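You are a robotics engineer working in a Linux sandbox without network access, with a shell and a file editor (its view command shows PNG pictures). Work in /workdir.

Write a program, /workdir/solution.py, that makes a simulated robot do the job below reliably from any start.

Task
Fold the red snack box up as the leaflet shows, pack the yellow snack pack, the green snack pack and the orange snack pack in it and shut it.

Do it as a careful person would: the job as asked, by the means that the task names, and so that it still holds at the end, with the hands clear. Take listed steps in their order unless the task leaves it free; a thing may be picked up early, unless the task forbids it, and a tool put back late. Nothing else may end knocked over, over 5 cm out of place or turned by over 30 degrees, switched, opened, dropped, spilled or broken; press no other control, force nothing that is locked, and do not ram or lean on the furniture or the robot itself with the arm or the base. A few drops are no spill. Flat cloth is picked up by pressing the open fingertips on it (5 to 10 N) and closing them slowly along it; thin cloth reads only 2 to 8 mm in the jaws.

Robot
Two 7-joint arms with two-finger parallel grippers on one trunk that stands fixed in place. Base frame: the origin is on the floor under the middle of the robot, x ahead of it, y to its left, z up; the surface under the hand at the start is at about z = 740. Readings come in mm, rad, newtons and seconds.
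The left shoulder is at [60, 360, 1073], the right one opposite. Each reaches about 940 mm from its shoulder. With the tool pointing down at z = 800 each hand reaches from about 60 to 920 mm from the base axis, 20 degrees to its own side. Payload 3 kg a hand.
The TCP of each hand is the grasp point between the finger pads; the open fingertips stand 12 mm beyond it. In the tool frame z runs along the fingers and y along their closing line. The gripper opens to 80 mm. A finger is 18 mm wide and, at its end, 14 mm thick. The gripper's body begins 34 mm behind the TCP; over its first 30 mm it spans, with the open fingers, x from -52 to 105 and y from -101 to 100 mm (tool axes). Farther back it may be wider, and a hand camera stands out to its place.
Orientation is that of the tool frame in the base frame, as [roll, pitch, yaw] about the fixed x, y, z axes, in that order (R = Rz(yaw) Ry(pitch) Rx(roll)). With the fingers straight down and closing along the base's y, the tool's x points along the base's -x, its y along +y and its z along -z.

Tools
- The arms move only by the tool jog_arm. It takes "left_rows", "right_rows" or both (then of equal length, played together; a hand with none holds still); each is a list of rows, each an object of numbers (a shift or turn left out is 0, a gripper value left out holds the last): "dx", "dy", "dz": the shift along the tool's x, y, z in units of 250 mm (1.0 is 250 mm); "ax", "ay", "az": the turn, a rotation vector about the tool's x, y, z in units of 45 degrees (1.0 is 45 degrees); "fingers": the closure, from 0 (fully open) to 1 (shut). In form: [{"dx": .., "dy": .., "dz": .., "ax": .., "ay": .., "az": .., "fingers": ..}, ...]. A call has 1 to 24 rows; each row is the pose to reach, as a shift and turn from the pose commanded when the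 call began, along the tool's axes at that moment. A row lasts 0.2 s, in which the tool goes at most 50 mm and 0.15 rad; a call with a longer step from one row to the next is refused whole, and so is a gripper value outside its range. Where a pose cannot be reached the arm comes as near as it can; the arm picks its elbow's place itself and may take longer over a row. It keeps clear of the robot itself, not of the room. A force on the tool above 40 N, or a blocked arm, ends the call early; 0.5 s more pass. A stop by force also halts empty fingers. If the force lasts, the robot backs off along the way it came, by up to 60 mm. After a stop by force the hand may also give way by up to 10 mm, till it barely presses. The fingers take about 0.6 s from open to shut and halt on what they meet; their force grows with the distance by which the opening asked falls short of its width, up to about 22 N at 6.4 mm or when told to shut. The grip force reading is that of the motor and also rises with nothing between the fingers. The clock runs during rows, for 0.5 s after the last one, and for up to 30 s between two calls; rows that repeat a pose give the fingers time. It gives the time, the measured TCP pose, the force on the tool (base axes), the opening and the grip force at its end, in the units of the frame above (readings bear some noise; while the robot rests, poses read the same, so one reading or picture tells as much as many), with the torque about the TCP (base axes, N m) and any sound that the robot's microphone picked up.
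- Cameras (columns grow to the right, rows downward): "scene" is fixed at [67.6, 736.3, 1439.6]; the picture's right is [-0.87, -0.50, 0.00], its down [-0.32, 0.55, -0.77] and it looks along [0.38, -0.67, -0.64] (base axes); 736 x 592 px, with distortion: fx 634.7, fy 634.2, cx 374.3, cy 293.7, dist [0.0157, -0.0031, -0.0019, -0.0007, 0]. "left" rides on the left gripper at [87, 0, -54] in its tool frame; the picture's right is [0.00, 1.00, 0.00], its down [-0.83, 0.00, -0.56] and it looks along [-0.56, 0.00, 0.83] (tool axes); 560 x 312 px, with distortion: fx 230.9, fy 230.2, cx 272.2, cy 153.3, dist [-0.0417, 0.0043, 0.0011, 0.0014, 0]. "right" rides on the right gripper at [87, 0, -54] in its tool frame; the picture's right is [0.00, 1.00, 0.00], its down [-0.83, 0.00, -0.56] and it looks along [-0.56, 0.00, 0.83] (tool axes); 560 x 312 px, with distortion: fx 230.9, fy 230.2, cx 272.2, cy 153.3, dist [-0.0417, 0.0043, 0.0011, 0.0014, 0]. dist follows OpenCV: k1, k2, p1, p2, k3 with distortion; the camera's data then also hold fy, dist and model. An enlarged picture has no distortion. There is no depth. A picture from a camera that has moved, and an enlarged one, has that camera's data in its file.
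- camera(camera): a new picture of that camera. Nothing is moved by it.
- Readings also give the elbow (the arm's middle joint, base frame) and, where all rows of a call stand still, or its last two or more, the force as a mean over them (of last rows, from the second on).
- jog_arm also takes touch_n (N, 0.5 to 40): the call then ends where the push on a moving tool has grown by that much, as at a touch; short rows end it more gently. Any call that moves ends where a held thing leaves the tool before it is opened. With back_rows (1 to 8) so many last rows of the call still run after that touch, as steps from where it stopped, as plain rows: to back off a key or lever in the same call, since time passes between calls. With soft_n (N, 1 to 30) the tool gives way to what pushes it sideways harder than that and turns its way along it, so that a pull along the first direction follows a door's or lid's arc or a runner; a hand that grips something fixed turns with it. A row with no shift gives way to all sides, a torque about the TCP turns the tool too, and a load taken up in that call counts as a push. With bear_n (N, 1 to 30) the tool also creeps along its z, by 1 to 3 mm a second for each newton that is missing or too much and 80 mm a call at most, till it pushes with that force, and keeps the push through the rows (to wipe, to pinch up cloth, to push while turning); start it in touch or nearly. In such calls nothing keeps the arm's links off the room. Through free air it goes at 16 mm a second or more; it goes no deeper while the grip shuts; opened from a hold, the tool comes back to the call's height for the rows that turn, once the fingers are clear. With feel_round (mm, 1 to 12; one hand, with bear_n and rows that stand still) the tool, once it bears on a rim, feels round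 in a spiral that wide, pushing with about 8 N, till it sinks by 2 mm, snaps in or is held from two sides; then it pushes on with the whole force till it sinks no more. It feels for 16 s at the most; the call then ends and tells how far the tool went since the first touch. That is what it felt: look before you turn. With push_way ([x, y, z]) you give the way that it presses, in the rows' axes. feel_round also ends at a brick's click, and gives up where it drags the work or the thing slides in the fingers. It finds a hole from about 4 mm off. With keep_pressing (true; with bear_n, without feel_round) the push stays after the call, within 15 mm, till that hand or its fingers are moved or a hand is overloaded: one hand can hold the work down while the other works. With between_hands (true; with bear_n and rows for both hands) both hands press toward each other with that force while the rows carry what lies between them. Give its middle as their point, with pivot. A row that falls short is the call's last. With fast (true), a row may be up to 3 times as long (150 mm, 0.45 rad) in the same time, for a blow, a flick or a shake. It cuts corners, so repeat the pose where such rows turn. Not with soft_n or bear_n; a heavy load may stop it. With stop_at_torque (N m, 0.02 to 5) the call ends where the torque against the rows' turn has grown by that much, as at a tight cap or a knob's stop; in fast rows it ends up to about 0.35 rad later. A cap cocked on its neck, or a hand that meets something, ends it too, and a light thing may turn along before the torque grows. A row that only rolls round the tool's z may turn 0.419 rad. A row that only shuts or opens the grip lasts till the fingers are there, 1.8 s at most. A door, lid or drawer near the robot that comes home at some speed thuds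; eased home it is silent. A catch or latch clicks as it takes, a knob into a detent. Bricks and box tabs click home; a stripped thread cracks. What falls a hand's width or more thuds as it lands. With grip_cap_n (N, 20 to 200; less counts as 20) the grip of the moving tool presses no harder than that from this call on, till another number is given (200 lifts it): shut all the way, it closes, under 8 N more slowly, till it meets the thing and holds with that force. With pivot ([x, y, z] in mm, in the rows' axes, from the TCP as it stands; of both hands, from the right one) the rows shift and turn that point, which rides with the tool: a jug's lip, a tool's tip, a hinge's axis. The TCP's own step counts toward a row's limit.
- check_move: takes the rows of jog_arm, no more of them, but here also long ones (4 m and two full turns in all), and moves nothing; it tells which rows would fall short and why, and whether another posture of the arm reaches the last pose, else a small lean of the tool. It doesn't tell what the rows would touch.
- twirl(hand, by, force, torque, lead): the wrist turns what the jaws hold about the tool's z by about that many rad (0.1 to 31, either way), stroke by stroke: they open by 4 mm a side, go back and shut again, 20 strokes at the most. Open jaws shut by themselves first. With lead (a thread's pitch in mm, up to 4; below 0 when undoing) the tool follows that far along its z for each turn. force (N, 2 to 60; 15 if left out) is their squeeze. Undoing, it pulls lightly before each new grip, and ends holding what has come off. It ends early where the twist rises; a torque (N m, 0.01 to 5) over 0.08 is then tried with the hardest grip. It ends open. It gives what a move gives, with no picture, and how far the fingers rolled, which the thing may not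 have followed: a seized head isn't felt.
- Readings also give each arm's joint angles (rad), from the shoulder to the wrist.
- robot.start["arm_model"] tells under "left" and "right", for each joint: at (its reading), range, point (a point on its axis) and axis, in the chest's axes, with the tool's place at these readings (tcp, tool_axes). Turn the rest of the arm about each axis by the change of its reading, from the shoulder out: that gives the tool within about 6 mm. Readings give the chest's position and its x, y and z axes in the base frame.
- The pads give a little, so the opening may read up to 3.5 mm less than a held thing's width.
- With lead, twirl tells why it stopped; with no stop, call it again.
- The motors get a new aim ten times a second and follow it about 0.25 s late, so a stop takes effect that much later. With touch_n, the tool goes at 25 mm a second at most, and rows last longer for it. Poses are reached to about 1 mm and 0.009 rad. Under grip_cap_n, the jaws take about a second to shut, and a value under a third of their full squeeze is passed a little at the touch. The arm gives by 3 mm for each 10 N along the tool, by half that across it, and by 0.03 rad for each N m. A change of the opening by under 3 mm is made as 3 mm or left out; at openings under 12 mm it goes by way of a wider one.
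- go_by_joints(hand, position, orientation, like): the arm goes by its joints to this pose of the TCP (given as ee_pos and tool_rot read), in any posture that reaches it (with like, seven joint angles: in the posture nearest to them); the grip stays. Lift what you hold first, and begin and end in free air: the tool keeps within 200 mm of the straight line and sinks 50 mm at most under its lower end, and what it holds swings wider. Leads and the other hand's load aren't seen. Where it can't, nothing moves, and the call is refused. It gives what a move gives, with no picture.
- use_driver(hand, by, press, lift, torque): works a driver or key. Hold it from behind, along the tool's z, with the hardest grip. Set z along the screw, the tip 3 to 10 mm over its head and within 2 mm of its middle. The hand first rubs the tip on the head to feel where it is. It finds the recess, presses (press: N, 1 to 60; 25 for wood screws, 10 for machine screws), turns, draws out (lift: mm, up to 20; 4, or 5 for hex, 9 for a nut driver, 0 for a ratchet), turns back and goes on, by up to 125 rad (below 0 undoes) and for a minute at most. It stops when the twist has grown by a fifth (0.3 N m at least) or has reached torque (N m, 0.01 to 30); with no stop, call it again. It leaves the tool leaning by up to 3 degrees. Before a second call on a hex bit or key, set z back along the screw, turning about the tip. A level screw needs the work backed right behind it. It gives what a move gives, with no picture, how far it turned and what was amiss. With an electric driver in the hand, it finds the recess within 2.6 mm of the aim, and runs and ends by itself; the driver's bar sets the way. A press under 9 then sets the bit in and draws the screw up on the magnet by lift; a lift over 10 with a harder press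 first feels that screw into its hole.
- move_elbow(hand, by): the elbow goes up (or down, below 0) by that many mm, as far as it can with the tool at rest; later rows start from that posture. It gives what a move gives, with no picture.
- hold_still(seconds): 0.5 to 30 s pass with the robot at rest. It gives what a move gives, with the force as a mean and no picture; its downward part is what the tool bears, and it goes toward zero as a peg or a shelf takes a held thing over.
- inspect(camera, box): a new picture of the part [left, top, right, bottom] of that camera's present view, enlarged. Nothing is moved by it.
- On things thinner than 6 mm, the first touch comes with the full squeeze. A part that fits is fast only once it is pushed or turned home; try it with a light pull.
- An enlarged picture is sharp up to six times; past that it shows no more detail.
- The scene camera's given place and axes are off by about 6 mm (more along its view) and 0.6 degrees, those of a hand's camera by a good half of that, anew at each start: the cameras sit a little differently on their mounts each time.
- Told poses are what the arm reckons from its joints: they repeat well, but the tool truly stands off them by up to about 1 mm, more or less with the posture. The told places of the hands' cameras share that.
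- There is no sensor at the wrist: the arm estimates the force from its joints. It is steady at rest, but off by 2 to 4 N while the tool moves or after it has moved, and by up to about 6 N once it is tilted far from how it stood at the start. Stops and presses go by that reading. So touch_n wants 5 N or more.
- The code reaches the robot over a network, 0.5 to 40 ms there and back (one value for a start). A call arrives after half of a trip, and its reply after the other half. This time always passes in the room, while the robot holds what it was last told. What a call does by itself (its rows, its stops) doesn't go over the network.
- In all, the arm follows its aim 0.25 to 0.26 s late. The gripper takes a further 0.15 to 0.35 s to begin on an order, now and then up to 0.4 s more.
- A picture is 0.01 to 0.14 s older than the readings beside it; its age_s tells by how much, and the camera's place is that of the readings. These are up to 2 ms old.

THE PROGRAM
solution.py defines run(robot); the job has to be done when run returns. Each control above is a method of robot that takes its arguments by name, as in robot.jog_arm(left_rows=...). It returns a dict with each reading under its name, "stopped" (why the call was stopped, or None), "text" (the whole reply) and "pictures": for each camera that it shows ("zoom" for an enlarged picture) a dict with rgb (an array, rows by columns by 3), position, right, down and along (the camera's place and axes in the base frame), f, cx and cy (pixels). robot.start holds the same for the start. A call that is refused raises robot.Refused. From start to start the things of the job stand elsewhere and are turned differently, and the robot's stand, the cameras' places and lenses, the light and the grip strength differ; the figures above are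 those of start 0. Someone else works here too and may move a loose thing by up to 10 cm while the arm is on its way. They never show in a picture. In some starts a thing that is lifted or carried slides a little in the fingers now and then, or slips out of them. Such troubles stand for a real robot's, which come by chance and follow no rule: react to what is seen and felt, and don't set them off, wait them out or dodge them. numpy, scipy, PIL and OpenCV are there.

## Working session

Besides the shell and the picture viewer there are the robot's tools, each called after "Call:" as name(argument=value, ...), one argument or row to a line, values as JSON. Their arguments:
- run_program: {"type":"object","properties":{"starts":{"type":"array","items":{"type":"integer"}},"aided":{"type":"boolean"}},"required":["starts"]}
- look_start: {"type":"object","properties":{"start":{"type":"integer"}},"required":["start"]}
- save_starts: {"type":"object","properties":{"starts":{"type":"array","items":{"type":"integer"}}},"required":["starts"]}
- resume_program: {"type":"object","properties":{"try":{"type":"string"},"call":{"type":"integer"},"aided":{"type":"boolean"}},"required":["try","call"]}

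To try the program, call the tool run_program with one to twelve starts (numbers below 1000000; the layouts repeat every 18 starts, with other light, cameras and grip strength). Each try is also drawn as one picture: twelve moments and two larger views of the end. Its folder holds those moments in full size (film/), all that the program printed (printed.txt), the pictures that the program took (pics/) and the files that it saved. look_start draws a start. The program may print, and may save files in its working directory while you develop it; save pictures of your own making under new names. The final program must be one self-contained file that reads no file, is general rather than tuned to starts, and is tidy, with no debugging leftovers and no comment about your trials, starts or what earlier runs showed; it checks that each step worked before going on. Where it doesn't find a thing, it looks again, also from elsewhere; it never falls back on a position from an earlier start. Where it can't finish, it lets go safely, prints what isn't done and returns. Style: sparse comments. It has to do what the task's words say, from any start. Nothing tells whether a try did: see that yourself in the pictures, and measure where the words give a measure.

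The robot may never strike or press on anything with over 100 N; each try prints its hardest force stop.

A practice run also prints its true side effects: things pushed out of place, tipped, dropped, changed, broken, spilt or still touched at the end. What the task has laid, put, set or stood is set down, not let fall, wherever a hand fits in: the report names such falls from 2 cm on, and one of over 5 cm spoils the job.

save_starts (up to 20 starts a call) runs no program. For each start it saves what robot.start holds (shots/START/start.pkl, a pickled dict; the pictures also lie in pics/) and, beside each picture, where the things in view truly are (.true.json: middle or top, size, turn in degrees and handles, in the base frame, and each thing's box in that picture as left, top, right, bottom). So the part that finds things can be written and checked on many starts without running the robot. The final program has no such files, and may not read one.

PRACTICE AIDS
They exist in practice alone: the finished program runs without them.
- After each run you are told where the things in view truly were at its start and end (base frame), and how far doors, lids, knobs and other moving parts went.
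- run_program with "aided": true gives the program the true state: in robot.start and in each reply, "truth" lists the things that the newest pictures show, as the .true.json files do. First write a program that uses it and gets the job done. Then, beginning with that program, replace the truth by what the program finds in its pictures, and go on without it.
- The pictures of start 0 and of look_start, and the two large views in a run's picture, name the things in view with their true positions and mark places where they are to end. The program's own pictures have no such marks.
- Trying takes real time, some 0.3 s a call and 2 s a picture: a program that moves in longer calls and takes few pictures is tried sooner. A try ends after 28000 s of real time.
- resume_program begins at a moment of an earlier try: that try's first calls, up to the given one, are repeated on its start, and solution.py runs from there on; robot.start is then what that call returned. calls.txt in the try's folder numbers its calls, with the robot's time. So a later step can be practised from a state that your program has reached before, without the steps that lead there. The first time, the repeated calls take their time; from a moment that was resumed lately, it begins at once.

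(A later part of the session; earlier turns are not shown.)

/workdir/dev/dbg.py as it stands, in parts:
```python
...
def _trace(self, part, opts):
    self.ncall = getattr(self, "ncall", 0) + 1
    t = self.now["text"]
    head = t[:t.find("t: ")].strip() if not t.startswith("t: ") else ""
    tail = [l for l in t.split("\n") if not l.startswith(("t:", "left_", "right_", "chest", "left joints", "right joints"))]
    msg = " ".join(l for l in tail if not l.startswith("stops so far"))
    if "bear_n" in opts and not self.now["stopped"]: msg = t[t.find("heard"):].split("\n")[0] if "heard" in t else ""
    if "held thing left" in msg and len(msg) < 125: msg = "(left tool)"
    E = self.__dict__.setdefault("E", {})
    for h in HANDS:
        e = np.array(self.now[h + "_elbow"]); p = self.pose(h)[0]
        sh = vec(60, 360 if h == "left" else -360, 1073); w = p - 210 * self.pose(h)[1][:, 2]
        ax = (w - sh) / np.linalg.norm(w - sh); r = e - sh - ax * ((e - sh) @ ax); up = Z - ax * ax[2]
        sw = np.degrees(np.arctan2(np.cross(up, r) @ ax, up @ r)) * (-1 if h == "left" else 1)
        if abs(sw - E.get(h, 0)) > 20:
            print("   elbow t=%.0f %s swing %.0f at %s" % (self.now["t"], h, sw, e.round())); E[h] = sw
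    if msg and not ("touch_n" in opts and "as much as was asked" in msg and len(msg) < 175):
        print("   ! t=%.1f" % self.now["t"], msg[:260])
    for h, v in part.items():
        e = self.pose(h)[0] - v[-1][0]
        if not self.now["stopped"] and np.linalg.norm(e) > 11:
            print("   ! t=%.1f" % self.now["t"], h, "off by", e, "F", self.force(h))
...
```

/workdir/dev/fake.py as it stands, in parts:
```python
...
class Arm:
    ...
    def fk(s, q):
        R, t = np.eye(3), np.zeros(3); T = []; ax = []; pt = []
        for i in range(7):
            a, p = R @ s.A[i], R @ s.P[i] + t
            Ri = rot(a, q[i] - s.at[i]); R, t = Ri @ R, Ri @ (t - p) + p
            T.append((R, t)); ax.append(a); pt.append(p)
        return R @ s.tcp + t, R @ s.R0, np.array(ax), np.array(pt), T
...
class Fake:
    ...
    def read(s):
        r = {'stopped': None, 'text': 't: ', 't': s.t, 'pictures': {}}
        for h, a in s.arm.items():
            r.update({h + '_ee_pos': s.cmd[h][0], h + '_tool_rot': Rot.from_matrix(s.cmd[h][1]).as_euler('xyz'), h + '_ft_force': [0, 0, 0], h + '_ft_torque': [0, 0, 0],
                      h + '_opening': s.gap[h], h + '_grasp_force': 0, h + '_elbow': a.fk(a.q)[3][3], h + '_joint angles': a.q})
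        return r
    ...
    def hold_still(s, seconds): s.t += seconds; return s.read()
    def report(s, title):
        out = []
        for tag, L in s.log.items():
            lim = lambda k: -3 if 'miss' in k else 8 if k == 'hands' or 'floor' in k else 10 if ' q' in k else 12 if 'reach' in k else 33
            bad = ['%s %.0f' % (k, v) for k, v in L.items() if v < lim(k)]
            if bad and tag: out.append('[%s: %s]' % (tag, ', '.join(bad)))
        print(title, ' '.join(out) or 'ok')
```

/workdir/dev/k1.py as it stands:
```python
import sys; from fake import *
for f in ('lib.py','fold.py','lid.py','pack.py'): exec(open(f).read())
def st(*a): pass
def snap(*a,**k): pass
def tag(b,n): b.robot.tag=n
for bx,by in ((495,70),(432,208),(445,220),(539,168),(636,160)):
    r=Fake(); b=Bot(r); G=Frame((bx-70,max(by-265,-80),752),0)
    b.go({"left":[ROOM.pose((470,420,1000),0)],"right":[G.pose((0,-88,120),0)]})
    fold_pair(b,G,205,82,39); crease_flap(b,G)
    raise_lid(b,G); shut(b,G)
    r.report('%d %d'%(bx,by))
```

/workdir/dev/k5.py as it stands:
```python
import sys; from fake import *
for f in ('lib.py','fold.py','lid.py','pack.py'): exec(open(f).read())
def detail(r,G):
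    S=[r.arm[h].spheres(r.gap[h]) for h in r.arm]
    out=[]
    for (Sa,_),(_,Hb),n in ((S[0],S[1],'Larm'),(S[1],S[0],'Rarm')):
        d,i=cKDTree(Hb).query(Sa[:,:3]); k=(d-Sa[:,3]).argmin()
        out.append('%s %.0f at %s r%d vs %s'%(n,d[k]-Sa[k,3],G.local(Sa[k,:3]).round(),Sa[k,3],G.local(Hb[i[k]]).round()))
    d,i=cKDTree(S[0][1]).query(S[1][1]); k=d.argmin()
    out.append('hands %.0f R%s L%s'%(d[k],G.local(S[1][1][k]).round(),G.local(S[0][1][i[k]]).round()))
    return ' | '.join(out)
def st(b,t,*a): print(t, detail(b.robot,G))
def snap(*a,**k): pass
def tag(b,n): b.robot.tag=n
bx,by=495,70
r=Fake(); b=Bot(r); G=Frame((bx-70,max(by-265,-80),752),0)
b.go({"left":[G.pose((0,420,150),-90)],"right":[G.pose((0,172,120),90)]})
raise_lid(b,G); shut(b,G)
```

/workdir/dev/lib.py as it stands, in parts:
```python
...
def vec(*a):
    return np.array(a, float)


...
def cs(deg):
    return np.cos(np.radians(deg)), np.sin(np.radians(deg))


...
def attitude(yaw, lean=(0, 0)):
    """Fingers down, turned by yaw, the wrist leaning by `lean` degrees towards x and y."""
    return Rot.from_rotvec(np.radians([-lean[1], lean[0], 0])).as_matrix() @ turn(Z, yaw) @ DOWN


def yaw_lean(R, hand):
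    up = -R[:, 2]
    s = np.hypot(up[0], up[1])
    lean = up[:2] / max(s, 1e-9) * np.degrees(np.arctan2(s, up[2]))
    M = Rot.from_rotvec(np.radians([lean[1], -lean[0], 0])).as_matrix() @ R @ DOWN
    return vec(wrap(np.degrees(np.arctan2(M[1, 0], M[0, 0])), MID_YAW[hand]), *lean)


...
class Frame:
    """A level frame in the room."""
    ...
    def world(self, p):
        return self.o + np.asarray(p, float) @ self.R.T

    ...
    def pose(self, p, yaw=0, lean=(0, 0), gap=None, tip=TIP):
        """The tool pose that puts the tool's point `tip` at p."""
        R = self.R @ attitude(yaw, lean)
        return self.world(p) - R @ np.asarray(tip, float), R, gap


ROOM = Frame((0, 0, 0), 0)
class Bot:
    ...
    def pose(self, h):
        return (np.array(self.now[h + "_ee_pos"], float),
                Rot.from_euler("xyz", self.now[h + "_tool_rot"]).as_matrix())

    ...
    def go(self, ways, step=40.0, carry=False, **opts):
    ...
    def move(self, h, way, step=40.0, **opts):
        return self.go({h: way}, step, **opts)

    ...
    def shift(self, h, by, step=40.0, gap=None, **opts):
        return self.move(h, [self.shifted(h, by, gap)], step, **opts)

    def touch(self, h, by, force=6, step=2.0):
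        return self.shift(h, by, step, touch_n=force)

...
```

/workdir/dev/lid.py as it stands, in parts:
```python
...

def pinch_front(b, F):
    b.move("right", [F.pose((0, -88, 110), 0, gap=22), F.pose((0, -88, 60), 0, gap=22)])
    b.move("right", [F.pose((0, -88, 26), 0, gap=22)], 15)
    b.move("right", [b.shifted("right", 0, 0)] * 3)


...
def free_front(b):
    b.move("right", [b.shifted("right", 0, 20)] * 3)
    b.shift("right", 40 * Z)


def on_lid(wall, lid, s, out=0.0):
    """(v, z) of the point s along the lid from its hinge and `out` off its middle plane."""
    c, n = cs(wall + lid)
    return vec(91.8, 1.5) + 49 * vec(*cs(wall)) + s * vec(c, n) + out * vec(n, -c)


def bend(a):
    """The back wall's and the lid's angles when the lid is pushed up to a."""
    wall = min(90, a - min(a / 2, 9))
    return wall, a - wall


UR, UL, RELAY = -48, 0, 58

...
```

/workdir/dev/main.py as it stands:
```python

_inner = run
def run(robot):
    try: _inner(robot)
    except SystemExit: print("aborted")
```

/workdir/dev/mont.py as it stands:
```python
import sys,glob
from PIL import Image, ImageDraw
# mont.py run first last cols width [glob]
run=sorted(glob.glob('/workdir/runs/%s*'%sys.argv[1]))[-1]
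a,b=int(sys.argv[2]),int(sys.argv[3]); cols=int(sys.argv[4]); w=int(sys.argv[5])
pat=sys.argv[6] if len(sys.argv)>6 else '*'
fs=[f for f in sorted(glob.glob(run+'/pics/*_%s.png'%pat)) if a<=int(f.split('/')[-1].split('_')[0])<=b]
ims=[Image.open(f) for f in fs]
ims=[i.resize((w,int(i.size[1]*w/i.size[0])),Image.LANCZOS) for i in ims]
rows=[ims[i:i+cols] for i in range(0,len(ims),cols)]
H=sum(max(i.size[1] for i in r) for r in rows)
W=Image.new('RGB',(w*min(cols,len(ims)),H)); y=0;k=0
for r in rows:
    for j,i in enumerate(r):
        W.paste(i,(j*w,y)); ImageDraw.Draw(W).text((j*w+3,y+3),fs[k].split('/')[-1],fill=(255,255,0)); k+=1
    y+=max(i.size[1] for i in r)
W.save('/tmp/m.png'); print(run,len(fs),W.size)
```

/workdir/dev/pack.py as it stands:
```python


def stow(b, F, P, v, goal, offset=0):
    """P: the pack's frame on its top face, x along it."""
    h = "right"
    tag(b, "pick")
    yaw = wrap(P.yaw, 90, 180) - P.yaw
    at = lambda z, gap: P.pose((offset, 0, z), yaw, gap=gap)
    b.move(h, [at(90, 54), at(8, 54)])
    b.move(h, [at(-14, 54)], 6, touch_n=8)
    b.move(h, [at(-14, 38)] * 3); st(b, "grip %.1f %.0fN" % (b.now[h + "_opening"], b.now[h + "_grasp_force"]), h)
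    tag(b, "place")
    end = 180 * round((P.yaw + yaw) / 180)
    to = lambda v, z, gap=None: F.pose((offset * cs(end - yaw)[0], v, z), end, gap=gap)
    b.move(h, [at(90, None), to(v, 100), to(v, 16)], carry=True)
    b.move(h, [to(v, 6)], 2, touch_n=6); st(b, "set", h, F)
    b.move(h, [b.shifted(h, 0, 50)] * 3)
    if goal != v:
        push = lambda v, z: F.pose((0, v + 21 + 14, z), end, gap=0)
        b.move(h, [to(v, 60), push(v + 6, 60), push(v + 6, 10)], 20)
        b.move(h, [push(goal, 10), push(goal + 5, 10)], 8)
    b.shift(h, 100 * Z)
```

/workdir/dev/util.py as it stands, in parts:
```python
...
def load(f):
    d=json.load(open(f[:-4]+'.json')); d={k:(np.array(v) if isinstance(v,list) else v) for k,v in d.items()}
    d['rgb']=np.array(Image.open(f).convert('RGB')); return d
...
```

```bash
cd /workdir/dev && python3 - <<'E'
s=open('lid.py').read()
s=s[:s.index("UR, UL, RELAY")]+'''UL, RELAY, RL = 45, 15, 12


def lid_finger(F, a, off=0.0):
    """The left hand, open, its rear finger's pad under the lid's end, which is raised by a."""
    lean = np.interp(a, (15, 25, 45, 100, 150, 170, 180), (55, 62, 58, 42, 36, 20, 10))
    s = np.interp(a, (55, 100), (158, 142))
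    along = vec(*cs(max(a, 90 - lean)))
    p = on_lid(*bend(a), 174.5, 1.5) - (174.5 - s) * along + off * vec(*cs(-lean))
    return F.pose((UL, *p), 0, (0, lean), 80, (0, 40, 12))


def pinch_side(b, F):
    at = lambda z, gap=20: F.pose((-86.5, -58, z), 90, (0, -RL), gap)
    b.move("right", [at(110), at(62)])
    b.move("right", [at(34)], 15)
    b.move("right", [at(34, 0)] * 3)


def free_side(b, F):
    at = lambda v, z: F.pose((-86.5, v, z), 90, (0, -RL), 16)
    b.move("right", [at(-58, 34)] * 3)
    b.move("right", [at(-64, 62), at(-130, 80)], 25)


def raise_lid(b, F):
    tag(b, "lift")

    def at(a, h=22, gap=0):
        return F.pose((-81.5, *on_lid(*bend(a), 95, -h)), 90, (0, -12 - a), gap)
    b.go({"right": [at(0, 110, 22)], "left": [F.pose((UL, 400, 110), 0, (0, 30), 80)]})
    b.move("right", [at(0, 50, 22)])
    b.move("right", [at(0, 22, 22)], 10)
    b.move("right", [at(0)] * 3); st(b, "pinched %.1f" % b.now["right_opening"], "right", F)
    b.move("right", [at(a) for a in np.linspace(1, RELAY, 7)]); st(b, "lifted", "right", F)
    tag(b, "relay")
    p, R, gap = lid_finger(F, RELAY, 7)
    b.move("left", [(p + F.R @ vec(0, 40, 10), R, gap), (p, R, gap)], 25)
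    b.move("left", [lid_finger(F, RELAY + 0.3)], 3); st(b, "under", "left", F, (0, 40, 12))
    snap(b, F.world((0, 280, 60)), 170)
    b.move("right", [at(RELAY, 22, 20)] * 3)
    b.move("right", [at(RELAY, 80, 20)], 25); st(b, "let go")
    tag(b, "anchor")
    pinch_side(b, F); st(b, "anchored")
    b.move("left", [lid_finger(F, a) for a in np.linspace(17, 60, 15)]); st(b, "60", "left", F, (0, 40, 12))
    b.move("left", [lid_finger(F, a) for a in np.linspace(64, 116, 16)]); st(b, "116", "left", F, (0, 40, 12))
    snap(b, F.world((0, 50, 100)), 220)
    free_side(b, F); st(b, "free")


def shut(b, F):
    tag(b, "stop")
    S = lambda v, z, lean: F.pose((15, v, z), 90, (0, -lean), 70, (-9, 0, 12))
    b.move("right", [S(-115, 75, 28), S(-105, 32, 28)])
    b.move("right", [S(-94, 32, 28)], 5); st(b, "stop", "right", F)
    tag(b, "push")
    b.move("left", [lid_finger(F, a) for a in np.linspace(119, 134, 6)]); st(b, "134", "left", F, (0, 40, 12))
    snap(b, F.world((0, 0, 60)), 200)
    tag(b, "away")
    b.move("right", [S(-110, 38, 28), S(-240, 120, 28)]); st(b, "away")
    for lo, hi, n in ((137, 150, 6), (152, 163, 6), (164, 170, 7), (171, 179, 7)):
        b.move("left", [lid_finger(F, a) for a in np.linspace(lo, hi, n)]); st(b, "%d" % hi, "left", F, (0, 40, 12))
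        snap(b, F.world((0, 0, 60)), 160)
    b.touch("left", -12 * Z, 10); st(b, "home", "left", F, (0, 40, 12))
    snap(b, F.world((0, 0, 60)), 160)
    tag(b, "leave")
    b.shift("left", 6 * Z, 2); st(b, "6 up")
    b.shift("left", 12 * Z, 2); st(b, "18 up")
    b.shift("left", 100 * Z); st(b, "left off")
'''
open('lid.py','w').write(s)
d=open('dbg.py').read()
d=d.replace('''    E = self.__dict__.setdefault("E", {})
''','''    E = self.__dict__.setdefault("E", {})
    with open("joints.txt", "a") as f:
        for h in part: f.write("%.1f %s %s\\n" % (self.now["t"], h, " ".join("%.3f" % x for x in (*self.now[h + "_joint angles"], *self.now[h + "_elbow"], *self.pose(h)[0], *yaw_lean(self.pose(h)[1], h)))))
''')
open('dbg.py','w').write(d)
E
python3 k1.py; python3 k5.py | cut -c1-260
cat > e11.py <<'E'

def run(robot):
    b = Bot(robot)
    G = Frame((428, -80, 752), 0)
    print(b.now["left_joint angles"])
    b.now.update(robot.move_elbow(hand="left", by=100)); print(b.now["left_joint angles"], b.now["left_elbow"])
    raise_lid(b, G); shut(b, G)
    b.go({"right": [G.pose((40, -230, 200), 90)], "left": [G.pose((60, 450, 250), 0)]})
    b.now.update(robot.hold_still(seconds=5))
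    snap(b, G.world((0, 0, 0)), 200); st(b, "end")
E
./build.sh lib.py dbg.py fold.py lid.py pack.py e11.py main.py
```

```text
495 70 [anchor: Rarm-Lhand 12, R q4 3] [stop: Rarm-Lhand 14, R q4 10] [push: Rarm-Lhand -34] [away: Rarm-Lhand -23]
432 208 [near: R q7 9] [flap: L q4 10] [anchor: Rarm-Lhand 3, R q4 0, R miss -55] [stop: Rarm-Lhand 15, R q4 3] [push: Rarm-Lhand -32] [away: Rarm-Lhand -21, R q4 7] [leave: R q4 7]
445 220 [anchor: Rarm-Lhand 13, R q4 0, R miss -13] [stop: Rarm-Lhand 14, R q4 6] [push: Rarm-Lhand -33] [away: Rarm-Lhand -21, R q4 9] [leave: R q4 9]
539 168 [anchor: Rarm-Lhand 24, R q4 10] [stop: Rarm-Lhand 15] [push: Rarm-Lhand -35] [away: Rarm-Lhand -23]
636 160 [stop: Rarm-Lhand 21] [push: Rarm-Lhand -21] [away: Rarm-Lhand -13]
pinched 0.0 Larm 200 at [-25. 467. 226.] r22 vs [-57. 263. 144.] | Rarm 121 at [-82. 204. 172.] r46 vs [ 17. 336. 200.] | hands 112 R[ 19. 244. 117.] L[ 36. 353. 137.]
lifted Larm 221 at [-25. 467. 226.] r22 vs [-57. 252. 118.] | Rarm 158 at [-82. 157. 189.] r46 vs [ 17. 336. 200.] | hands 127 R[ 19. 230. 107.] L[ 36. 353. 137.]
under Larm 117 at [-25. 383. 153.] r22 vs [-57. 252. 118.] | Rarm 91 at [-82. 157. 189.] r46 vs [ 17. 253. 185.] | hands 23 R[ 19. 225. 117.] L[ 36. 242. 120.]
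let go Larm 129 at [-25. 383. 153.] r22 vs [-56. 237. 174.] | Rarm 114 at [-81. 142. 245.] r46 vs [ 17. 253. 185.] | hands 43 R[ 20. 215. 163.] L[ 17. 253. 185.]
anchored Larm 384 at [-25. 383. 153.] r22 vs [-61. -17.  90.] | Rarm 251 at [-131.    3.  271.] r52 vs [ 17. 253. 185.] | hands 278 R[-61. -17.  90.] L[ 36. 242. 120.]
60 Larm 323 at [-25. 286. 286.] r22 vs [-61. -30. 154.] | Rarm 165 at [-131.    3.  271.] r52 vs [ 17. 155. 315.] | hands 223 R[-61. -30. 154.] L[ 36. 146. 250.]
116 Larm 174 at [-25.  87. 307.] r22 vs [-61. -30. 154.] | Rarm 12 at [-131.    3.  271.] r52 vs [-70.  22. 265.] | hands 87 R[ 15. -54. 149.] L[ 36. -30. 230.]
free Larm 198 at [-25.  87. 307.] r22 vs [ -62. -102.  200.] | Rarm 91 at [-155.  -82.  314.] r52 vs [-70.  22. 265.] | hands 98 R[  14. -126.  195.] L[ 36. -41. 239.]
stop Larm 222 at [ 45.  98. 321.] r46 vs [  40. -109.  151.] | Rarm 9 at [  26. -101.  276.] r52 vs [ 28. -47. 305.] | hands 111 R[  40. -109.  151.] L[ 36. -41. 239.]
134 Larm 175 at [ 45.  56. 298.] r46 vs [  40. -109.  151.] | Rarm -39 at [  26. -101.  276.] r52 vs [ 28. -89. 277.] | hands 65 R[  40. -109.  151.] L[ 36. -69. 203.]
away Larm 257 at [ 45.  56. 298.] r46 vs [  40. -224.  181.] | Rarm 130 at [   5. -247.  364.] r52 vs [ 17. -89. 277.] | hands 147 R[  40. -224.  181.] L[ 36. -80. 211.]
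150 Larm 219 at [ 45.  27. 269.] r46 vs [  40. -224.  181.] | Rarm 125 at [   5. -247.  364.] r52 vs [  17. -105.  261.] | hands 117 R[  40. -224.  181.] L[  36. -106.  178.]
163 Larm 174 at [ 45. -14. 248.] r46 vs [  40. -224.  181.] | Rarm 114 at [   5. -247.  364.] r52 vs [  17. -122.  255.] | hands 74 R[  40. -224.  181.] L[  39. -151.  196.]
170 Larm 151 at [ 45. -33. 233.] r46 vs [  40. -224.  181.] | Rarm 119 at [   5. -247.  364.] r52 vs [  17. -142.  230.] | hands 61 R[  40. -224.  181.] L[  39. -164.  168.]
179 Larm 120 at [ 45. -60. 211.] r46 vs [  40. -224.  181.] | Rarm 117 at [  15. -319.  250.] r46 vs [  17. -167.  191.] | hands 53 R[  40. -224.  181.] L[  39. -171.  170.]
home Larm 119 at [ 45. -60. 205.] r46 vs [  40. -224.  181.] | Rarm 119 at [  15. -319.  250.] r46 vs [  17. -167.  185.] | hands 55 R[  40. -224.  181.] L[  39. -169.  175.]
6 up Larm 120 at [ 45. -60. 211.] r46 vs [  40. -224.  181.] | Rarm 117 at [  15. -319.  250.] r46 vs [  17. -167.  191.] | hands 53 R[  40. -224.  181.] L[  39. -171.  170.]
18 up Larm 123 at [ 45. -60. 223.] r46 vs [  40. -224.  181.] | Rarm 113 at [  15. -319.  250.] r46 vs [  17. -167.  203.] | hands 51 R[  40. -224.  181.] L[  39. -173.  171.]
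left off Larm 165 at [ 45. -60. 323.] r46 vs [  40. -244.  220.] | Rarm 49 at [   5. -247.  364.] r52 vs [  17. -167.  303.] | hands 66 R[  40. -239.  210.] L[  39. -180.  239.]
```

```bash
cd /workdir/dev && cat > k4.py <<'E'
import sys; from fake import *
for f in ('lib.py','fold.py','lid.py','pack.py'): exec(open(f).read())
def st(*a): pass
def snap(*a,**k): pass
def tag(b,n): b.robot.tag=n
anch={'side12':lambda G:G.pose((-86.5,-58,34),90,(0,-12),0),'side25':lambda G:G.pose((-86.5,-46,35),90,(0,-25),0),'front':lambda G:G.pose((-40,-88,26),0,(0,0),0),
'far30':lambda G:G.pose((86.5,-42,37),90,(0,-30),0)}
for name,A in anch.items():
  for x,y in ((425,-80),(425,0),(400,0),(425,40),(470,0),(566,-80),(566,-20)):
    r=Fake(); b=Bot(r); G=Frame((x,y,752),0)
    b.go({"left":[ROOM.pose((470,420,1000),0)],"right":[G.pose((0,-88,120),0)]})
    b.move('left',[lid_finger(G,15)]); tag(b,'wing')
    b.move('right',[G.pose((-81.5, *on_lid(0,0, 95, -22)), 90, (0, -12), 0)]); tag(b,'')
    b.move('right',[A(G)]); tag(b,'l')
    b.move('left',[lid_finger(G,a) for a in range(15,114,7)])
    r.report('%s at %d %d'%(name,x,y))
E
python3 k4.py
```

```text
side12 at 425 -80 [l: Rarm-Lhand 14]
side12 at 425 0 ok
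side12 at 400 0 ok
side12 at 425 40 ok
side12 at 470 0 ok
side12 at 566 -80 ok
side12 at 566 -20 ok
side25 at 425 -80 [l: Rarm-Lhand 12]
side25 at 425 0 [l: Rarm-Lhand 14]
side25 at 400 0 [l: Rarm-Lhand 13]
side25 at 425 40 [l: Rarm-Lhand 19]
side25 at 470 0 [l: Rarm-Lhand 19]
side25 at 566 -80 [l: Rarm-Lhand 22]
side25 at 566 -20 [l: Rarm-Lhand 31]
front at 425 -80 ok
front at 425 0 ok
front at 400 0 ok
front at 425 40 ok
front at 470 0 ok
front at 566 -80 ok
front at 566 -20 ok
far30 at 425 -80 [l: Rarm-Lhand -27]
far30 at 425 0 [l: Rarm-Lhand -25]
far30 at 400 0 [l: Rarm-Lhand -26]
far30 at 425 40 [l: Rarm-Lhand -23]
far30 at 470 0 [l: Rarm-Lhand -22]
far30 at 566 -80 [l: Rarm-Lhand -20]
far30 at 566 -20 [l: Rarm-Lhand -16]
```

```bash
cd /workdir/dev && python3 - <<'E'
s=open('lid.py').read()
a=s.index("def pinch_side"); c=s.index("def raise_lid")
s=s[:a]+s[c:]
s=s.replace('''def pinch_front(b, F):
    b.move("right", [F.pose((0, -88, 110), 0, gap=22), F.pose((0, -88, 60), 0, gap=22)])
    b.move("right", [F.pose((0, -88, 26), 0, gap=22)], 15)''','''def pinch_front(b, F, u=0):
    b.move("right", [F.pose((u, -88, 110), 0, gap=22), F.pose((u, -88, 60), 0, gap=22)])
    b.move("right", [F.pose((u, -88, 26), 0, gap=22)], 15)''')
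s=s.replace("pinch_side(b, F); st","pinch_front(b, F, -35); st").replace('''    free_side(b, F); st(b, "free")''','''    free_front(b); st(b, "free")
    b.move("right", [F.pose((0, -250, 130), 60, (0, -20), 30)])''').replace("np.linspace(64, 116, 16)]); st(b, \"116\"","np.linspace(64, 112, 15)]); st(b, \"112\"")
a=s.index('    tag(b, "stop")'); c=s.index("    for lo, hi, n in")
s=s[:a]+'    tag(b, "push")\n'+s[c:].replace("((137, 150, 6),","((115, 134, 8), (137, 150, 6),")
open('lid.py','w').write(s)
E
python3 k1.py; ./build.sh lib.py dbg.py fold.py lid.py pack.py e11.py main.py
```

```text
495 70 [anchor: Rarm-Lhand 26]
432 208 [near: R q7 9] [flap: L q4 10] [anchor: Rarm-Lhand 26, R q4 1] [push: R q4 2] [leave: R q4 2]
445 220 [anchor: Rarm-Lhand 26, R q4 4] [push: R q4 5] [leave: R q4 5]
539 168 [anchor: Rarm-Lhand 26]
636 160 [anchor: Rarm-Lhand 26]
```

Call:
resume_program(
  try="045_start4",
  call=225,
  aided=true,
)

```text
start 4: the program ran to its end; ended at 482 s after 31 calls; force stops 1, the hardest at 43 N; side effects: order lid is still touched; order flap is still touched; picture: runs/046_start4/film.png
truly, at the start (base frame, mm): red snack box middle [495.0, 63.0, 753.0], turned 0.0 degrees; yellow snack pack middle [547.0, -252.0, 762.0], turned 86.0 degrees; red snack box inside top [495.0, 65.0, 755.0], turned 0.0 degrees; green snack pack middle [651.0, -264.0, 762.0], turned 78.0 degrees; orange snack pack middle [365.0, -304.0, 762.0], turned 155.0 degrees; red snack box left side middle [384.0, 63.0, 753.0], turned to 0.0 degrees (shut 90.0, open 0.0); order box board middle [495.0, 70.0, 746.0], turned -90.0 degrees; red snack box left back ear middle [384.0, 179.0, 753.0], turned to 0.0 degrees (shut 90.0, open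 0.0); red snack box left front ear middle [384.0, -54.0, 753.0], turned to -0.0 degrees (shut 90.0, open 0.0); red snack box inner wall middle [495.0, -108.0, 753.0], turned to 0.0 degrees (shut 90.0, open 0.0); red snack box back wall middle [495.0, 180.0, 753.0], turned to -0.0 degrees (shut 90.0, open 0.0); red snack box front wall middle [495.0, -53.0, 753.0], turned to -0.0 degrees (shut 90.0, open 0.0); red snack box wall top middle [495.0, -81.0, 753.0], turned to -0.0 degrees (shut 90.0, open 0.0); red snack box right side middle [606.0, 64.0, 753.0], turned to 0.0 degrees (shut 90.0, open 0.0); red snack box left lid wing middle [394.0, 294.0, 753.0], turned to 0.0 degrees (shut 90.0, open 0.0); red snack box right back ear middle [606.0, 179.0, 753.0], turned to 0.0 degrees (shut 90.0, open 0.0)
truly, at the end (base frame, mm): red snack box middle [434.0, -155.0, 753.0], turned -8.0 degrees; yellow snack pack middle [429.0, -196.0, 765.0], turned -9.0 degrees; red snack box inside top [434.0, -153.0, 755.0], turned -8.0 degrees; green snack pack middle [435.0, -151.0, 765.0], turned -8.0 degrees; orange snack pack middle [442.0, -104.0, 765.0], turned 172.0 degrees; red snack box lid middle [437.0, -131.0, 852.0], turned to 59.4 degrees (shut 90.0, open 0.0); red snack box right lid wing middle [516.0, -156.0, 838.0], turned to 91.3 degrees (shut 90.0, open 0.0); red snack box lid flap middle [428.0, -192.0, 884.0], turned to 153.0 degrees (shut 90.0, open 0.0); red snack box right side middle [519.0, -167.0, 778.0], turned to 90.1 degrees (shut 90.0, open 0.0); red snack box wall top middle [421.0, -242.0, 802.0], turned to 92.5 degrees (shut 90.0, open 0.0); red snack box left lid wing middle [354.0, -132.0, 838.0], turned to 89.7 degrees (shut 90.0, open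 0.0); red snack box inner wall middle [421.0, -239.0, 778.0], turned to 86.7 degrees (shut 90.0, open 0.0); red snack box right back ear middle [505.0, -76.0, 778.0], turned to 89.3 degrees (shut 90.0, open 0.0); red snack box front wall middle [420.0, -246.0, 778.0], turned to 89.4 degrees (shut 90.0, open 0.0); red snack box back wall middle [447.0, -62.0, 778.0], turned to 85.7 degrees (shut 90.0, open 0.0); red snack box left side middle [348.0, -142.0, 778.0], turned to 90.2 degrees (shut 90.0, open 0.0)
truly, parts that move: red snack box left side turns from 90 (shut) to 0 (open) degrees: 0 at the start, 0 to 90.2 on the way, 90.2 at the end; red snack box left back ear turns from 90 (shut) to 0 (open) degrees: 0 at the start, 0 to 90 on the way, 89.2 at the end; red snack box left front ear turns from 90 (shut) to 0 (open) degrees: -0 at the start, -0 to -0 on the way, -0 at the end; red snack box inner wall turns from 90 (shut) to 0 (open) degrees: 0 at the start, 0 to 86.9 on the way, 86.7 at the end; red snack box back wall turns from 90 (shut) to 0 (open) degrees: -0 at the start, -0 to 90.5 on the way, 85.7 at the end; red snack box front wall turns from 90 (shut) to 0 (open) degrees: -0 at the start, -0 to 89.5 on the way, 89.4 at the end; red snack box wall top turns from 90 (shut) to 0 (open) degrees: -0 at the start, -0 to 93.6 on the way, 92.5 at the end; red snack box right side turns from 90 (shut) to 0 (open) degrees: 0 at the start, 0 to 90.1 on the way, 90.1 at the end
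[-1.274, 0.438, 1.306, 2.606, -0.11, 0.621, -1.424]
[-0.918, 0.187, 1.025, 2.595, 0.353, 0.654, -1.759] [177.1, 396.9, 1376.1]
   elbow t=446 right swing -21 at [ 103. -114. 1284.]
pinched 3.0 t=448 [-81.  235.5  23.4] F[-0.5  0.1  0.2] box 428,-80,753 y0 t0 nS=90 fS=90 nBE=89 fBE=89 IW=86 nW=90 fW=94 FL=100
lifted t=450 [-80.9 226.6  54.2] F[-2.  -0.7 -0.5] box 429,-80,754 y0 t0 BW=8 LID=7
under t=452 [ 45.3 295.6  43.4] F[-1.9  0.3 -0.7] box 429,-80,754 y0 t0 
let go t=455 box 429,-80,754 y0 t0 WT=93
anchored t=461 box 429,-80,753 y0 t0 
60 t=465 [ 45.2 201.2 174.8] F[-1.8  2.9 -1.3] box 429,-80,753 y0 t0 BW=48 LID=13
   elbow t=468 left swing -30 at [  72.  174. 1341.]
112 t=468 [ 45.   40.6 182.6] F[-1.7  2.  -0.4] box 428,-79,754 y0 t0 BW=90 LID=21
free t=471 box 431,-93,753 y-4 t0 FW=89 LID=16 FL=91
   elbow t=473 right swing 19 at [  85. -470. 1379.]
134 t=475 [ 44.3  -5.7 153.4] F[ 1.   2.2 -0.2] box 429,-138,753 y-12 t0 LID=18
150 t=477 [ 44.8 -30.  125.2] F[-0.5  1.3  6. ] box 428,-155,753 y-12 t0 LID=28 FL=133
163 t=479 [ 45.1 -40.5 103.1] F[-5.9  2.7 19.6] box 431,-158,753 y-10 t0 BW=81 LID=56 FL=161
   elbow t=481 left swing -52 at [  66.   70. 1222.]
   ! t=480.8 left off by [-0.6 -1.7 16.7] F [-5.  -4.6 36.4]
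170 t=481 [ 44.6 -48.   95.6] F[-5.  -4.6 36.4] box 432,-159,753 y-9 t0 fBE=93 LID=62 fW=92
   ! t=481.8 stopped in row 3 (left hand): the force on the tool passed its limit at 43 N (the readings are from after the stop); the commanded pose is now the measured one
ABORT t=482 box 434,-155,753 y-8 t0 fBE=89 BW=86 LID=60 FL=153
aborted
```

```bash
cd /workdir && cat runs/046_start4/joints.txt; python3 dev/mont.py 046 0 400 3 560 zoom
```

```text
444.0 right 1.669 0.436 -0.600 2.169 0.721 0.518 -1.054 87.000 -161.100 1330.900 347.100 153.100 875.900 90.067 0.217 -12.089
444.0 left -0.925 0.082 0.874 2.611 0.796 0.675 -0.730 157.900 384.900 1384.300 473.600 325.700 872.800 0.153 0.159 30.229
445.0 right 1.557 0.562 -0.463 2.133 0.860 0.433 -1.169 100.100 -130.000 1301.000 348.400 152.700 815.700 90.068 0.217 -12.204
446.1 right 1.534 0.632 -0.428 2.101 0.944 0.405 -1.236 102.900 -114.100 1283.800 347.000 153.100 787.100 90.125 0.229 -12.204
447.6 right 1.536 0.632 -0.428 2.101 0.944 0.405 -1.232 102.900 -114.100 1283.800 347.000 153.000 787.100 89.953 0.193 -12.090
449.7 right 1.299 0.494 -0.180 2.180 1.442 0.267 -1.789 134.200 -151.100 1313.000 347.100 141.200 816.900 89.953 -0.160 -26.872
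451.4 left -0.892 0.524 0.958 2.527 1.112 0.606 -1.035 237.900 472.100 1323.000 472.800 206.700 828.200 -0.265 0.120 54.809
452.5 left -0.901 0.508 0.977 2.531 1.126 0.618 -1.031 233.800 469.000 1327.200 473.200 202.700 835.100 -0.181 -0.027 55.325
454.1 right 1.297 0.492 -0.178 2.180 1.445 0.267 -1.792 134.200 -151.100 1313.000 347.600 141.000 817.300 89.896 -0.186 -26.871
455.2 right 1.332 0.323 -0.234 2.295 1.234 0.284 -1.606 121.000 -193.100 1346.900 346.700 126.000 872.600 89.896 -0.186 -26.871
458.8 right 1.295 0.143 -0.698 2.756 0.337 0.293 0.278 140.000 -271.100 1377.000 394.100 -168.300 824.000 -0.024 0.229 -0.091
459.9 right 1.134 0.276 -0.476 2.710 0.609 0.223 0.075 161.000 -234.000 1356.900 394.600 -168.000 790.400 0.091 0.115 -0.091
461.4 right 1.134 0.278 -0.475 2.710 0.611 0.223 0.075 161.000 -234.000 1356.900 394.500 -168.100 790.000 -0.091 0.114 -0.091
465.0 left -1.066 -0.202 1.372 2.524 1.485 1.065 -0.768 108.000 279.000 1385.800 473.000 107.200 966.100 -0.293 0.075 53.720
468.5 left -1.196 -0.494 1.834 2.232 1.543 0.927 -0.360 72.100 174.000 1340.900 472.800 -62.100 969.700 -0.248 0.050 40.370
470.1 right 1.131 0.278 -0.473 2.710 0.613 0.223 0.073 161.000 -234.000 1356.900 394.600 -167.900 790.000 -0.091 0.114 -0.091
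470.8 right 1.319 0.117 -0.735 2.761 0.271 0.305 0.328 137.900 -279.000 1380.000 393.800 -167.700 830.000 -0.034 0.115 -0.023
473.1 right 1.052 -0.365 -1.180 2.817 0.031 0.501 -1.175 85.000 -470.300 1379.100 429.200 -334.400 893.300 60.178 -0.197 -20.267
475.2 left -1.286 -0.639 1.972 2.114 1.609 0.935 -0.295 73.100 133.100 1307.900 472.300 -109.800 939.500 -0.204 0.320 38.020
477.0 left -1.330 -0.742 2.044 2.033 1.641 0.929 -0.257 73.900 108.000 1280.000 472.500 -135.600 910.200 -0.529 0.206 35.500
478.8 left -1.332 -0.890 2.047 1.906 1.447 0.953 -0.019 68.100 81.100 1243.100 473.000 -152.700 881.700 -0.286 0.291 22.894
480.8 left -1.335 -0.965 2.039 1.827 1.344 0.991 0.101 66.000 70.000 1222.000 472.400 -163.000 870.300 -0.361 0.219 16.305
481.8 left -1.335 -0.988 2.026 1.801 1.300 1.019 0.140 66.000 67.000 1217.000 473.800 -164.200 870.100 -0.586 0.314 13.725
/workdir/runs/046_start4 6 (1680, 896)
```

View /tmp/m.png

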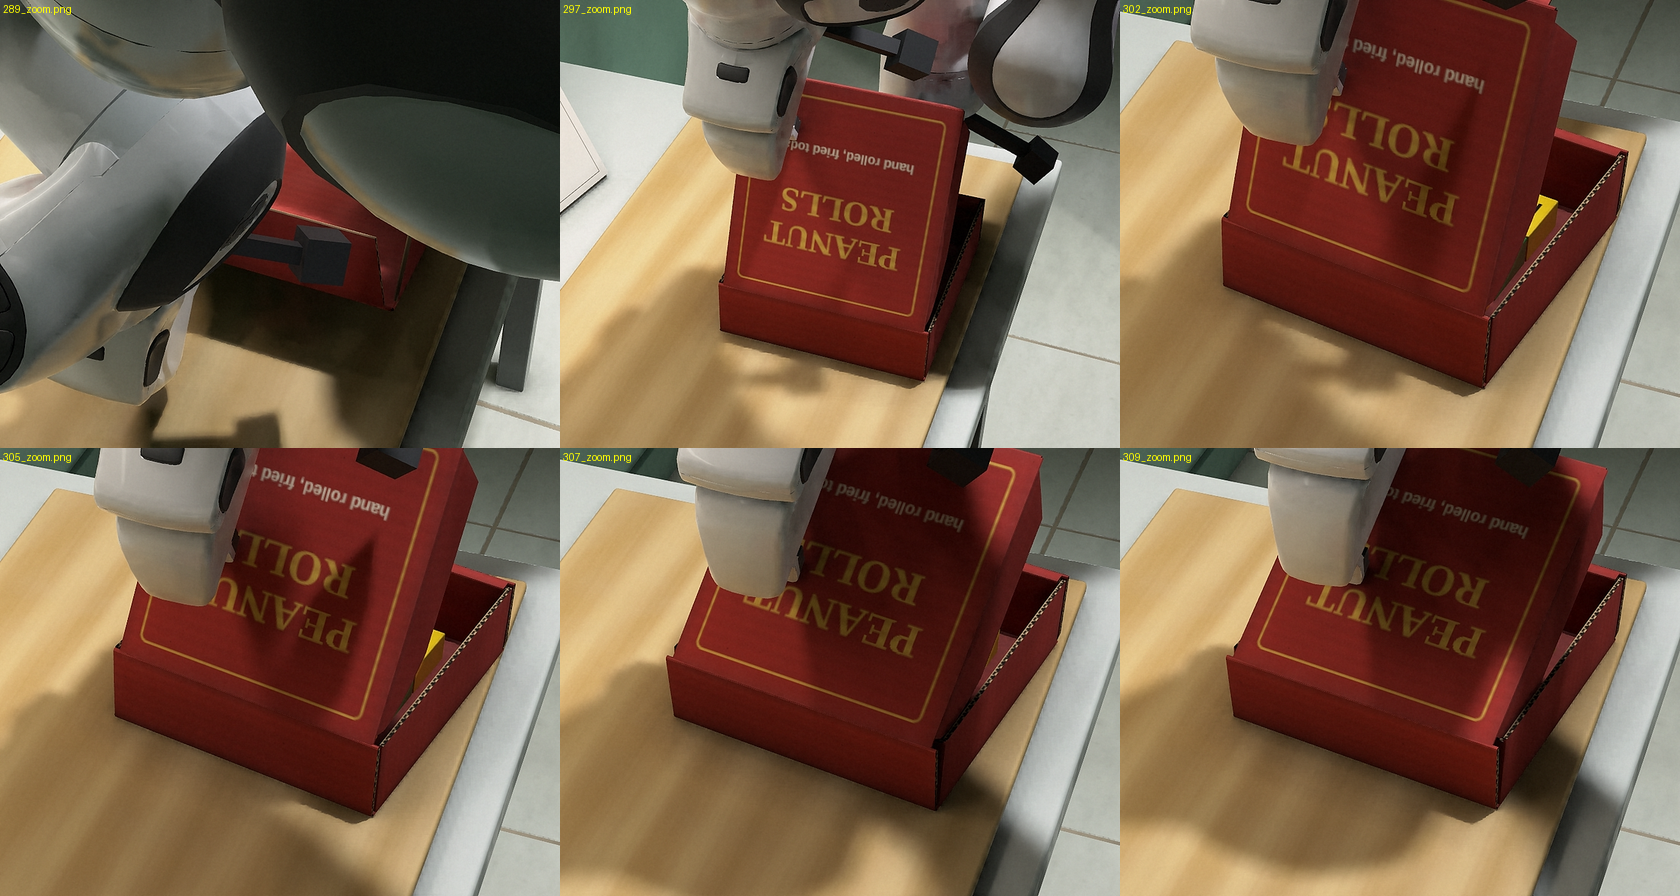

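```bash
cd /workdir/dev
cat > k6.py <<'E'
from fake import *
exec(open('lib.py').read())
np.set_printoptions(precision=2)
L=[l.split() for l in open('../runs/046_start4/joints.txt')]
for h in ('left','right'):
    D=np.array([[float(x) for x in l[2:]] for l in L if l[1]==h])
    a=Arm(h)
    for d0,d1 in zip(D,D[1:]):
        if np.linalg.norm(d1[10:13]-d0[10:13])<30: continue
        q=d0[:7].copy(); p0,R0=a.fk(q)[:2]; p1,R1=a.fk(d1[:7])[:2]
        for k in np.linspace(0,1,41)[1:]:
            p=p0+(p1-p0)*k; y=d0[13:]+(d1[13:]-d0[13:])*k; R=attitude(y[0],y[1:])
            for it in range(3):
                tp,tR,ax,pt,_=a.fk(q)
                e=np.r_[(p-tp)/1000,Rot.from_matrix(R@tR.T).as_rotvec()]
                J=np.vstack([np.cross(ax,tp-pt).T/1000,ax.T])
                q=q+np.linalg.pinv(J)@e
        print(h,'from',d0[:7],'real',d1[:7],'minnorm',q)
E
python3 k6.py
```

```text
left from [-0.93  0.08  0.87  2.61  0.8   0.68 -0.73] real [-0.89  0.52  0.96  2.53  1.11  0.61 -1.03] minnorm [-0.89  0.52  0.95  2.53  1.12  0.61 -1.04]
left from [-0.9   0.51  0.98  2.53  1.13  0.62 -1.03] real [-1.07 -0.2   1.37  2.52  1.49  1.06 -0.77] minnorm [-0.99 -0.15  1.3   2.53  1.46  1.01 -0.77]
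left from [-1.07 -0.2   1.37  2.52  1.49  1.06 -0.77] real [-1.2  -0.49  1.83  2.23  1.54  0.93 -0.36] minnorm [-1.21 -0.47  1.86  2.23  1.53  0.9  -0.36]
left from [-1.2  -0.49  1.83  2.23  1.54  0.93 -0.36] real [-1.29 -0.64  1.97  2.11  1.61  0.94 -0.29] minnorm [-1.29 -0.64  1.97  2.11  1.61  0.93 -0.3 ]
left from [-1.29 -0.64  1.97  2.11  1.61  0.94 -0.29] real [-1.33 -0.74  2.04  2.03  1.64  0.93 -0.26] minnorm [-1.33 -0.74  2.05  2.03  1.64  0.93 -0.26]
left from [-1.33 -0.74  2.04  2.03  1.64  0.93 -0.26] real [-1.33 -0.89  2.05  1.91  1.45  0.95 -0.02] minnorm [-1.33 -0.89  2.05  1.91  1.45  0.95 -0.02]
right from [ 1.67  0.44 -0.6   2.17  0.72  0.52 -1.05] real [ 1.56  0.56 -0.46  2.13  0.86  0.43 -1.17] minnorm [ 1.57  0.57 -0.48  2.13  0.88  0.44 -1.18]
right from [ 1.54  0.63 -0.43  2.1   0.94  0.41 -1.23] real [ 1.3   0.49 -0.18  2.18  1.44  0.27 -1.79] minnorm [ 1.32  0.5  -0.2   2.18  1.45  0.27 -1.8 ]
right from [ 1.3   0.49 -0.18  2.18  1.45  0.27 -1.79] real [ 1.33  0.32 -0.23  2.29  1.23  0.28 -1.61] minnorm [ 1.35  0.32 -0.25  2.29  1.24  0.29 -1.6 ]
right from [ 1.33  0.32 -0.23  2.29  1.23  0.28 -1.61] real [ 1.29  0.14 -0.7   2.76  0.34  0.29  0.28] minnorm [ 1.56  0.2  -0.93  2.74  0.53  0.32  0.14]
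right from [ 1.29  0.14 -0.7   2.76  0.34  0.29  0.28] real [ 1.13  0.28 -0.48  2.71  0.61  0.22  0.07] minnorm [ 1.14  0.28 -0.48  2.71  0.61  0.23  0.07]
right from [ 1.13  0.28 -0.47  2.71  0.61  0.22  0.07] real [ 1.32  0.12 -0.73  2.76  0.27  0.3   0.33] minnorm [ 1.32  0.12 -0.73  2.76  0.27  0.31  0.33]
right from [ 1.32  0.12 -0.73  2.76  0.27  0.3   0.33] real [ 1.05 -0.36 -1.18  2.82  0.03  0.5  -1.18] minnorm [ 1.04 -0.36 -1.17  2.82  0.05  0.5  -1.19]
```

```bash
cd /workdir/dev && python3 - <<'E'
import pickle,numpy as np
np.set_printoptions(precision=2,suppress=True)
for s in range(18):
    S=pickle.load(open('/workdir/shots/%d/start.pkl'%s,'rb'))
    c=S['pictures']['scene']
    print(s,np.round(c['position']),np.round(c['along'],2),'L',np.round(S['left_ee_pos']),np.round(S['left_joint angles'],2),'R',np.round(S['right_ee_pos']),np.round(S['right_joint angles'],2))
print(S.keys())
E
grep -h -i "leant\|upper arm" ../runs/*/printed.txt | cut -c1-200; grep -h "elbow" ../runs/024*/printed.txt
```

```text
0 [  68.  736. 1440.] [ 0.38 -0.67 -0.64] L [ 599.  176. 1075.] [ 0.22  0.06  0.11  1.98 -0.01  1.1   0.33] R [ 458. -319. 1007.] [ 0.02 -0.37  0.08  2.63  0.04  0.87  0.08]
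1 [ -31.  745. 1355.] [ 0.51 -0.66 -0.55] L [ 513.  214. 1028.] [ 0.21 -0.16  0.1   2.37  0.02  0.93  0.3 ] R [ 562. -331. 1005.] [ 0.03 -0.05  0.03  2.31  0.    0.88  0.06]
2 [ -29.  910. 1370.] [ 0.51 -0.66 -0.55] L [ 527.  430. 1079.] [-0.15 -0.23  0.    2.31  0.    1.07 -0.15] R [ 523. -119. 1004.] [ 0.36  0.    0.12  2.25 -0.    0.89  0.48]
3 [ 145.  -25. 1806.] [ 0.2   0.04 -0.98] L [ 582.  305. 1029.] [ 0.06 -0.02  0.04  2.21  0.    0.96  0.1 ] R [ 568. -199. 1062.] [ 0.19 -0.04  0.12  2.13  0.    1.04  0.3 ]
4 [ 201.  723. 1453.] [ 0.25 -0.7  -0.66] L [ 405.   65. 1069.] [ 0.56 -0.28  0.14  2.38  0.04  1.04  0.67] R [ 454. -356.  988.] [-0.04 -0.35  0.05  2.67  0.02  0.82 -0.01]
5 [ 299.  757. 1536.] [ 0.27 -0.65 -0.71] L [ 510.  160. 1053.] [ 0.32 -0.15  0.09  2.28  0.02  1.    0.41] R [ 495. -216. 1004.] [ 0.22 -0.18  0.09  2.46  0.02  0.86  0.3 ]
6 [  85. -950. 1504.] [ 0.36  0.78 -0.52] L [ 587.  235. 1007.] [ 0.14  0.05  0.09  2.18 -0.01  0.91  0.24] R [ 582. -333. 1015.] [ 0.03 -0.01  0.02  2.23  0.    0.92  0.05]
7 [ -63. -248. 1529.] [ 0.57  0.41 -0.71] L [ 541.  190. 1071.] [ 0.25 -0.11  0.09  2.2   0.01  1.05  0.33] R [ 479. -206. 1035.] [ 0.19 -0.26  0.16  2.46  0.05  0.95  0.31]
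8 [ 102. -565. 1344.] [ 0.49  0.69 -0.53] L [ 576.  266. 1058.] [ 0.13 -0.06  0.04  2.17  0.    1.03  0.18] R [ 628. -209. 1036.] [ 0.18  0.15  0.08  1.97 -0.01  1.02  0.27]
9 [  10.  782. 1490.] [ 0.44 -0.62 -0.65] L [ 626.  204. 1080.] [ 0.19  0.11  0.08  1.9  -0.01  1.13  0.28] R [ 489. -184. 1074.] [ 0.23 -0.26  0.15  2.34  0.04  1.05  0.35]
10 [   7.  692. 1508.] [ 0.46 -0.51 -0.72] L [575. 228. 994.] [ 0.17  0.04  0.08  2.22 -0.    0.87  0.26] R [ 455. -169. 1083.] [ 0.3  -0.34  0.14  2.4   0.05  1.08  0.4 ]
11 [  79.  725. 1520.] [ 0.37 -0.58 -0.73] L [ 484.  222. 1070.] [ 0.18 -0.3   0.13  2.4   0.05  1.04  0.28] R [ 588. -246. 1046.] [0.13 0.   0.08 2.13 0.   1.   0.21]
12 [ 155. -169. 1750.] [ 0.25  0.16 -0.96] L [ 497.  189. 1000.] [ 0.27 -0.14  0.1   2.43  0.02  0.85  0.36] R [ 640. -283. 1028.] [ 0.1   0.15  0.04  1.99 -0.01  1.    0.14]
13 [ 188.  854. 1495.] [ 0.28 -0.7  -0.65] L [ 613.  258. 1039.] [ 0.1   0.08  0.08  2.06 -0.    1.    0.19] R [ 578. -225. 1084.] [ 0.17 -0.04  0.08  2.09  0.    1.1   0.25]
14 [-148. -266. 1532.] [ 0.59  0.37 -0.72] L [ 457.  280. 1026.] [ 0.09 -0.38  0.11  2.59  0.05  0.93  0.16] R [ 510. -187. 1044.] [ 0.26 -0.17  0.1   2.33  0.02  0.97  0.35]
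15 [ 330. -580. 1422.] [ 0.04  0.77 -0.64] L [497. 291. 990.] [ 0.08 -0.2   0.08  2.52  0.02  0.82  0.14] R [ 561. -145. 1090.] [ 0.27 -0.02  0.13  2.04  0.    1.12  0.4 ]
16 [ 200.  781. 1501.] [ 0.21 -0.69 -0.69] L [ 626.  291. 1076.] [ 0.07  0.06  0.06  1.98 -0.    1.1   0.12] R [ 589. -233. 1014.] [ 0.14  0.05  0.09  2.16 -0.    0.93  0.24]
17 [ -32. -244. 1486.] [ 0.61  0.42 -0.67] L [ 505.  311. 1089.] [ 0.04 -0.31  0.06  2.36  0.02  1.09  0.09] R [ 603. -153.  993.] [ 0.3   0.18  0.06  2.05 -0.02  0.92  0.38]
dict_keys(['stopped', 'text', 't', 'left_ee_pos', 'left_tool_rot', 'left_ft_force', 'left_ft_torque', 'left_opening', 'left_grasp_force', 'left_joint angles', 'left_elbow', 'right_ee_pos', 'right_tool_rot', 'right_ft_force', 'right_ft_torque', 'right_opening', 'right_grasp_force', 'right_joint angles', 'right_elbow', 'chest position', 'chest axes', 'pictures', 'arm_model'])
   ! t=113.3 the left upper arm leant on something, up to 150 N hardest press of base, trunk or arm so far: 146 N stopped in row 1 (left hand): the arm was blocked; the commanded pose is now the measu
   ! t=285.7 left hand out of reach, approached as far as the arm can: row 11 (row 11: the arm would meet the other arm; short by 6.0 mm and 0.017 rad) the right forearm leant on something, up to 31 N
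   ! t=289.5 left hand out of reach, approached as far as the arm can: row 3 (row 3: the arm would meet the other arm; short by 25.0 mm and 0.017 rad) the right forearm leant on something, up to 23 N
   ! t=291.4 left hand out of reach, approached as far as the arm can: row 5 (row 5: the arm would meet the other arm; short by 4.0 mm and 0.0 rad) the right wrist leant on something, up to 12 N
   ! t=292.5 left hand out of reach, approached as far as the arm can: row 3 (row 3: the arm would meet the other arm; short by 4.0 mm and 0.0 rad) the right wrist leant on something, up to 11 N
   ! t=293.3 left hand out of reach, approached as far as the arm can: row 1 (row 1: the arm would meet the other arm; short by 30.0 mm and 0.017 rad) the right wrist leant on something, up to 5 N
   ! t=294.0 left hand out of reach, approached as far as the arm can: row 1 (row 1: the arm would meet the other arm; short by 34.0 mm and 0.017 rad) the right wrist leant on something, up to 5 N
   ! t=299.2 left hand out of reach, approached as far as the arm can: row 1 (row 1: the arm would meet the other arm; short by 12.0 mm and 0.017 rad) the left forearm leant on something, up to 5 N
   ! t=302.8 the left forearm leant on something, up to 5 N
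   ! t=451.8 the left upper arm leant on something, up to 55 N stopped in row 7 (left hand): the arm was blocked; the commanded pose is now the measured one
```

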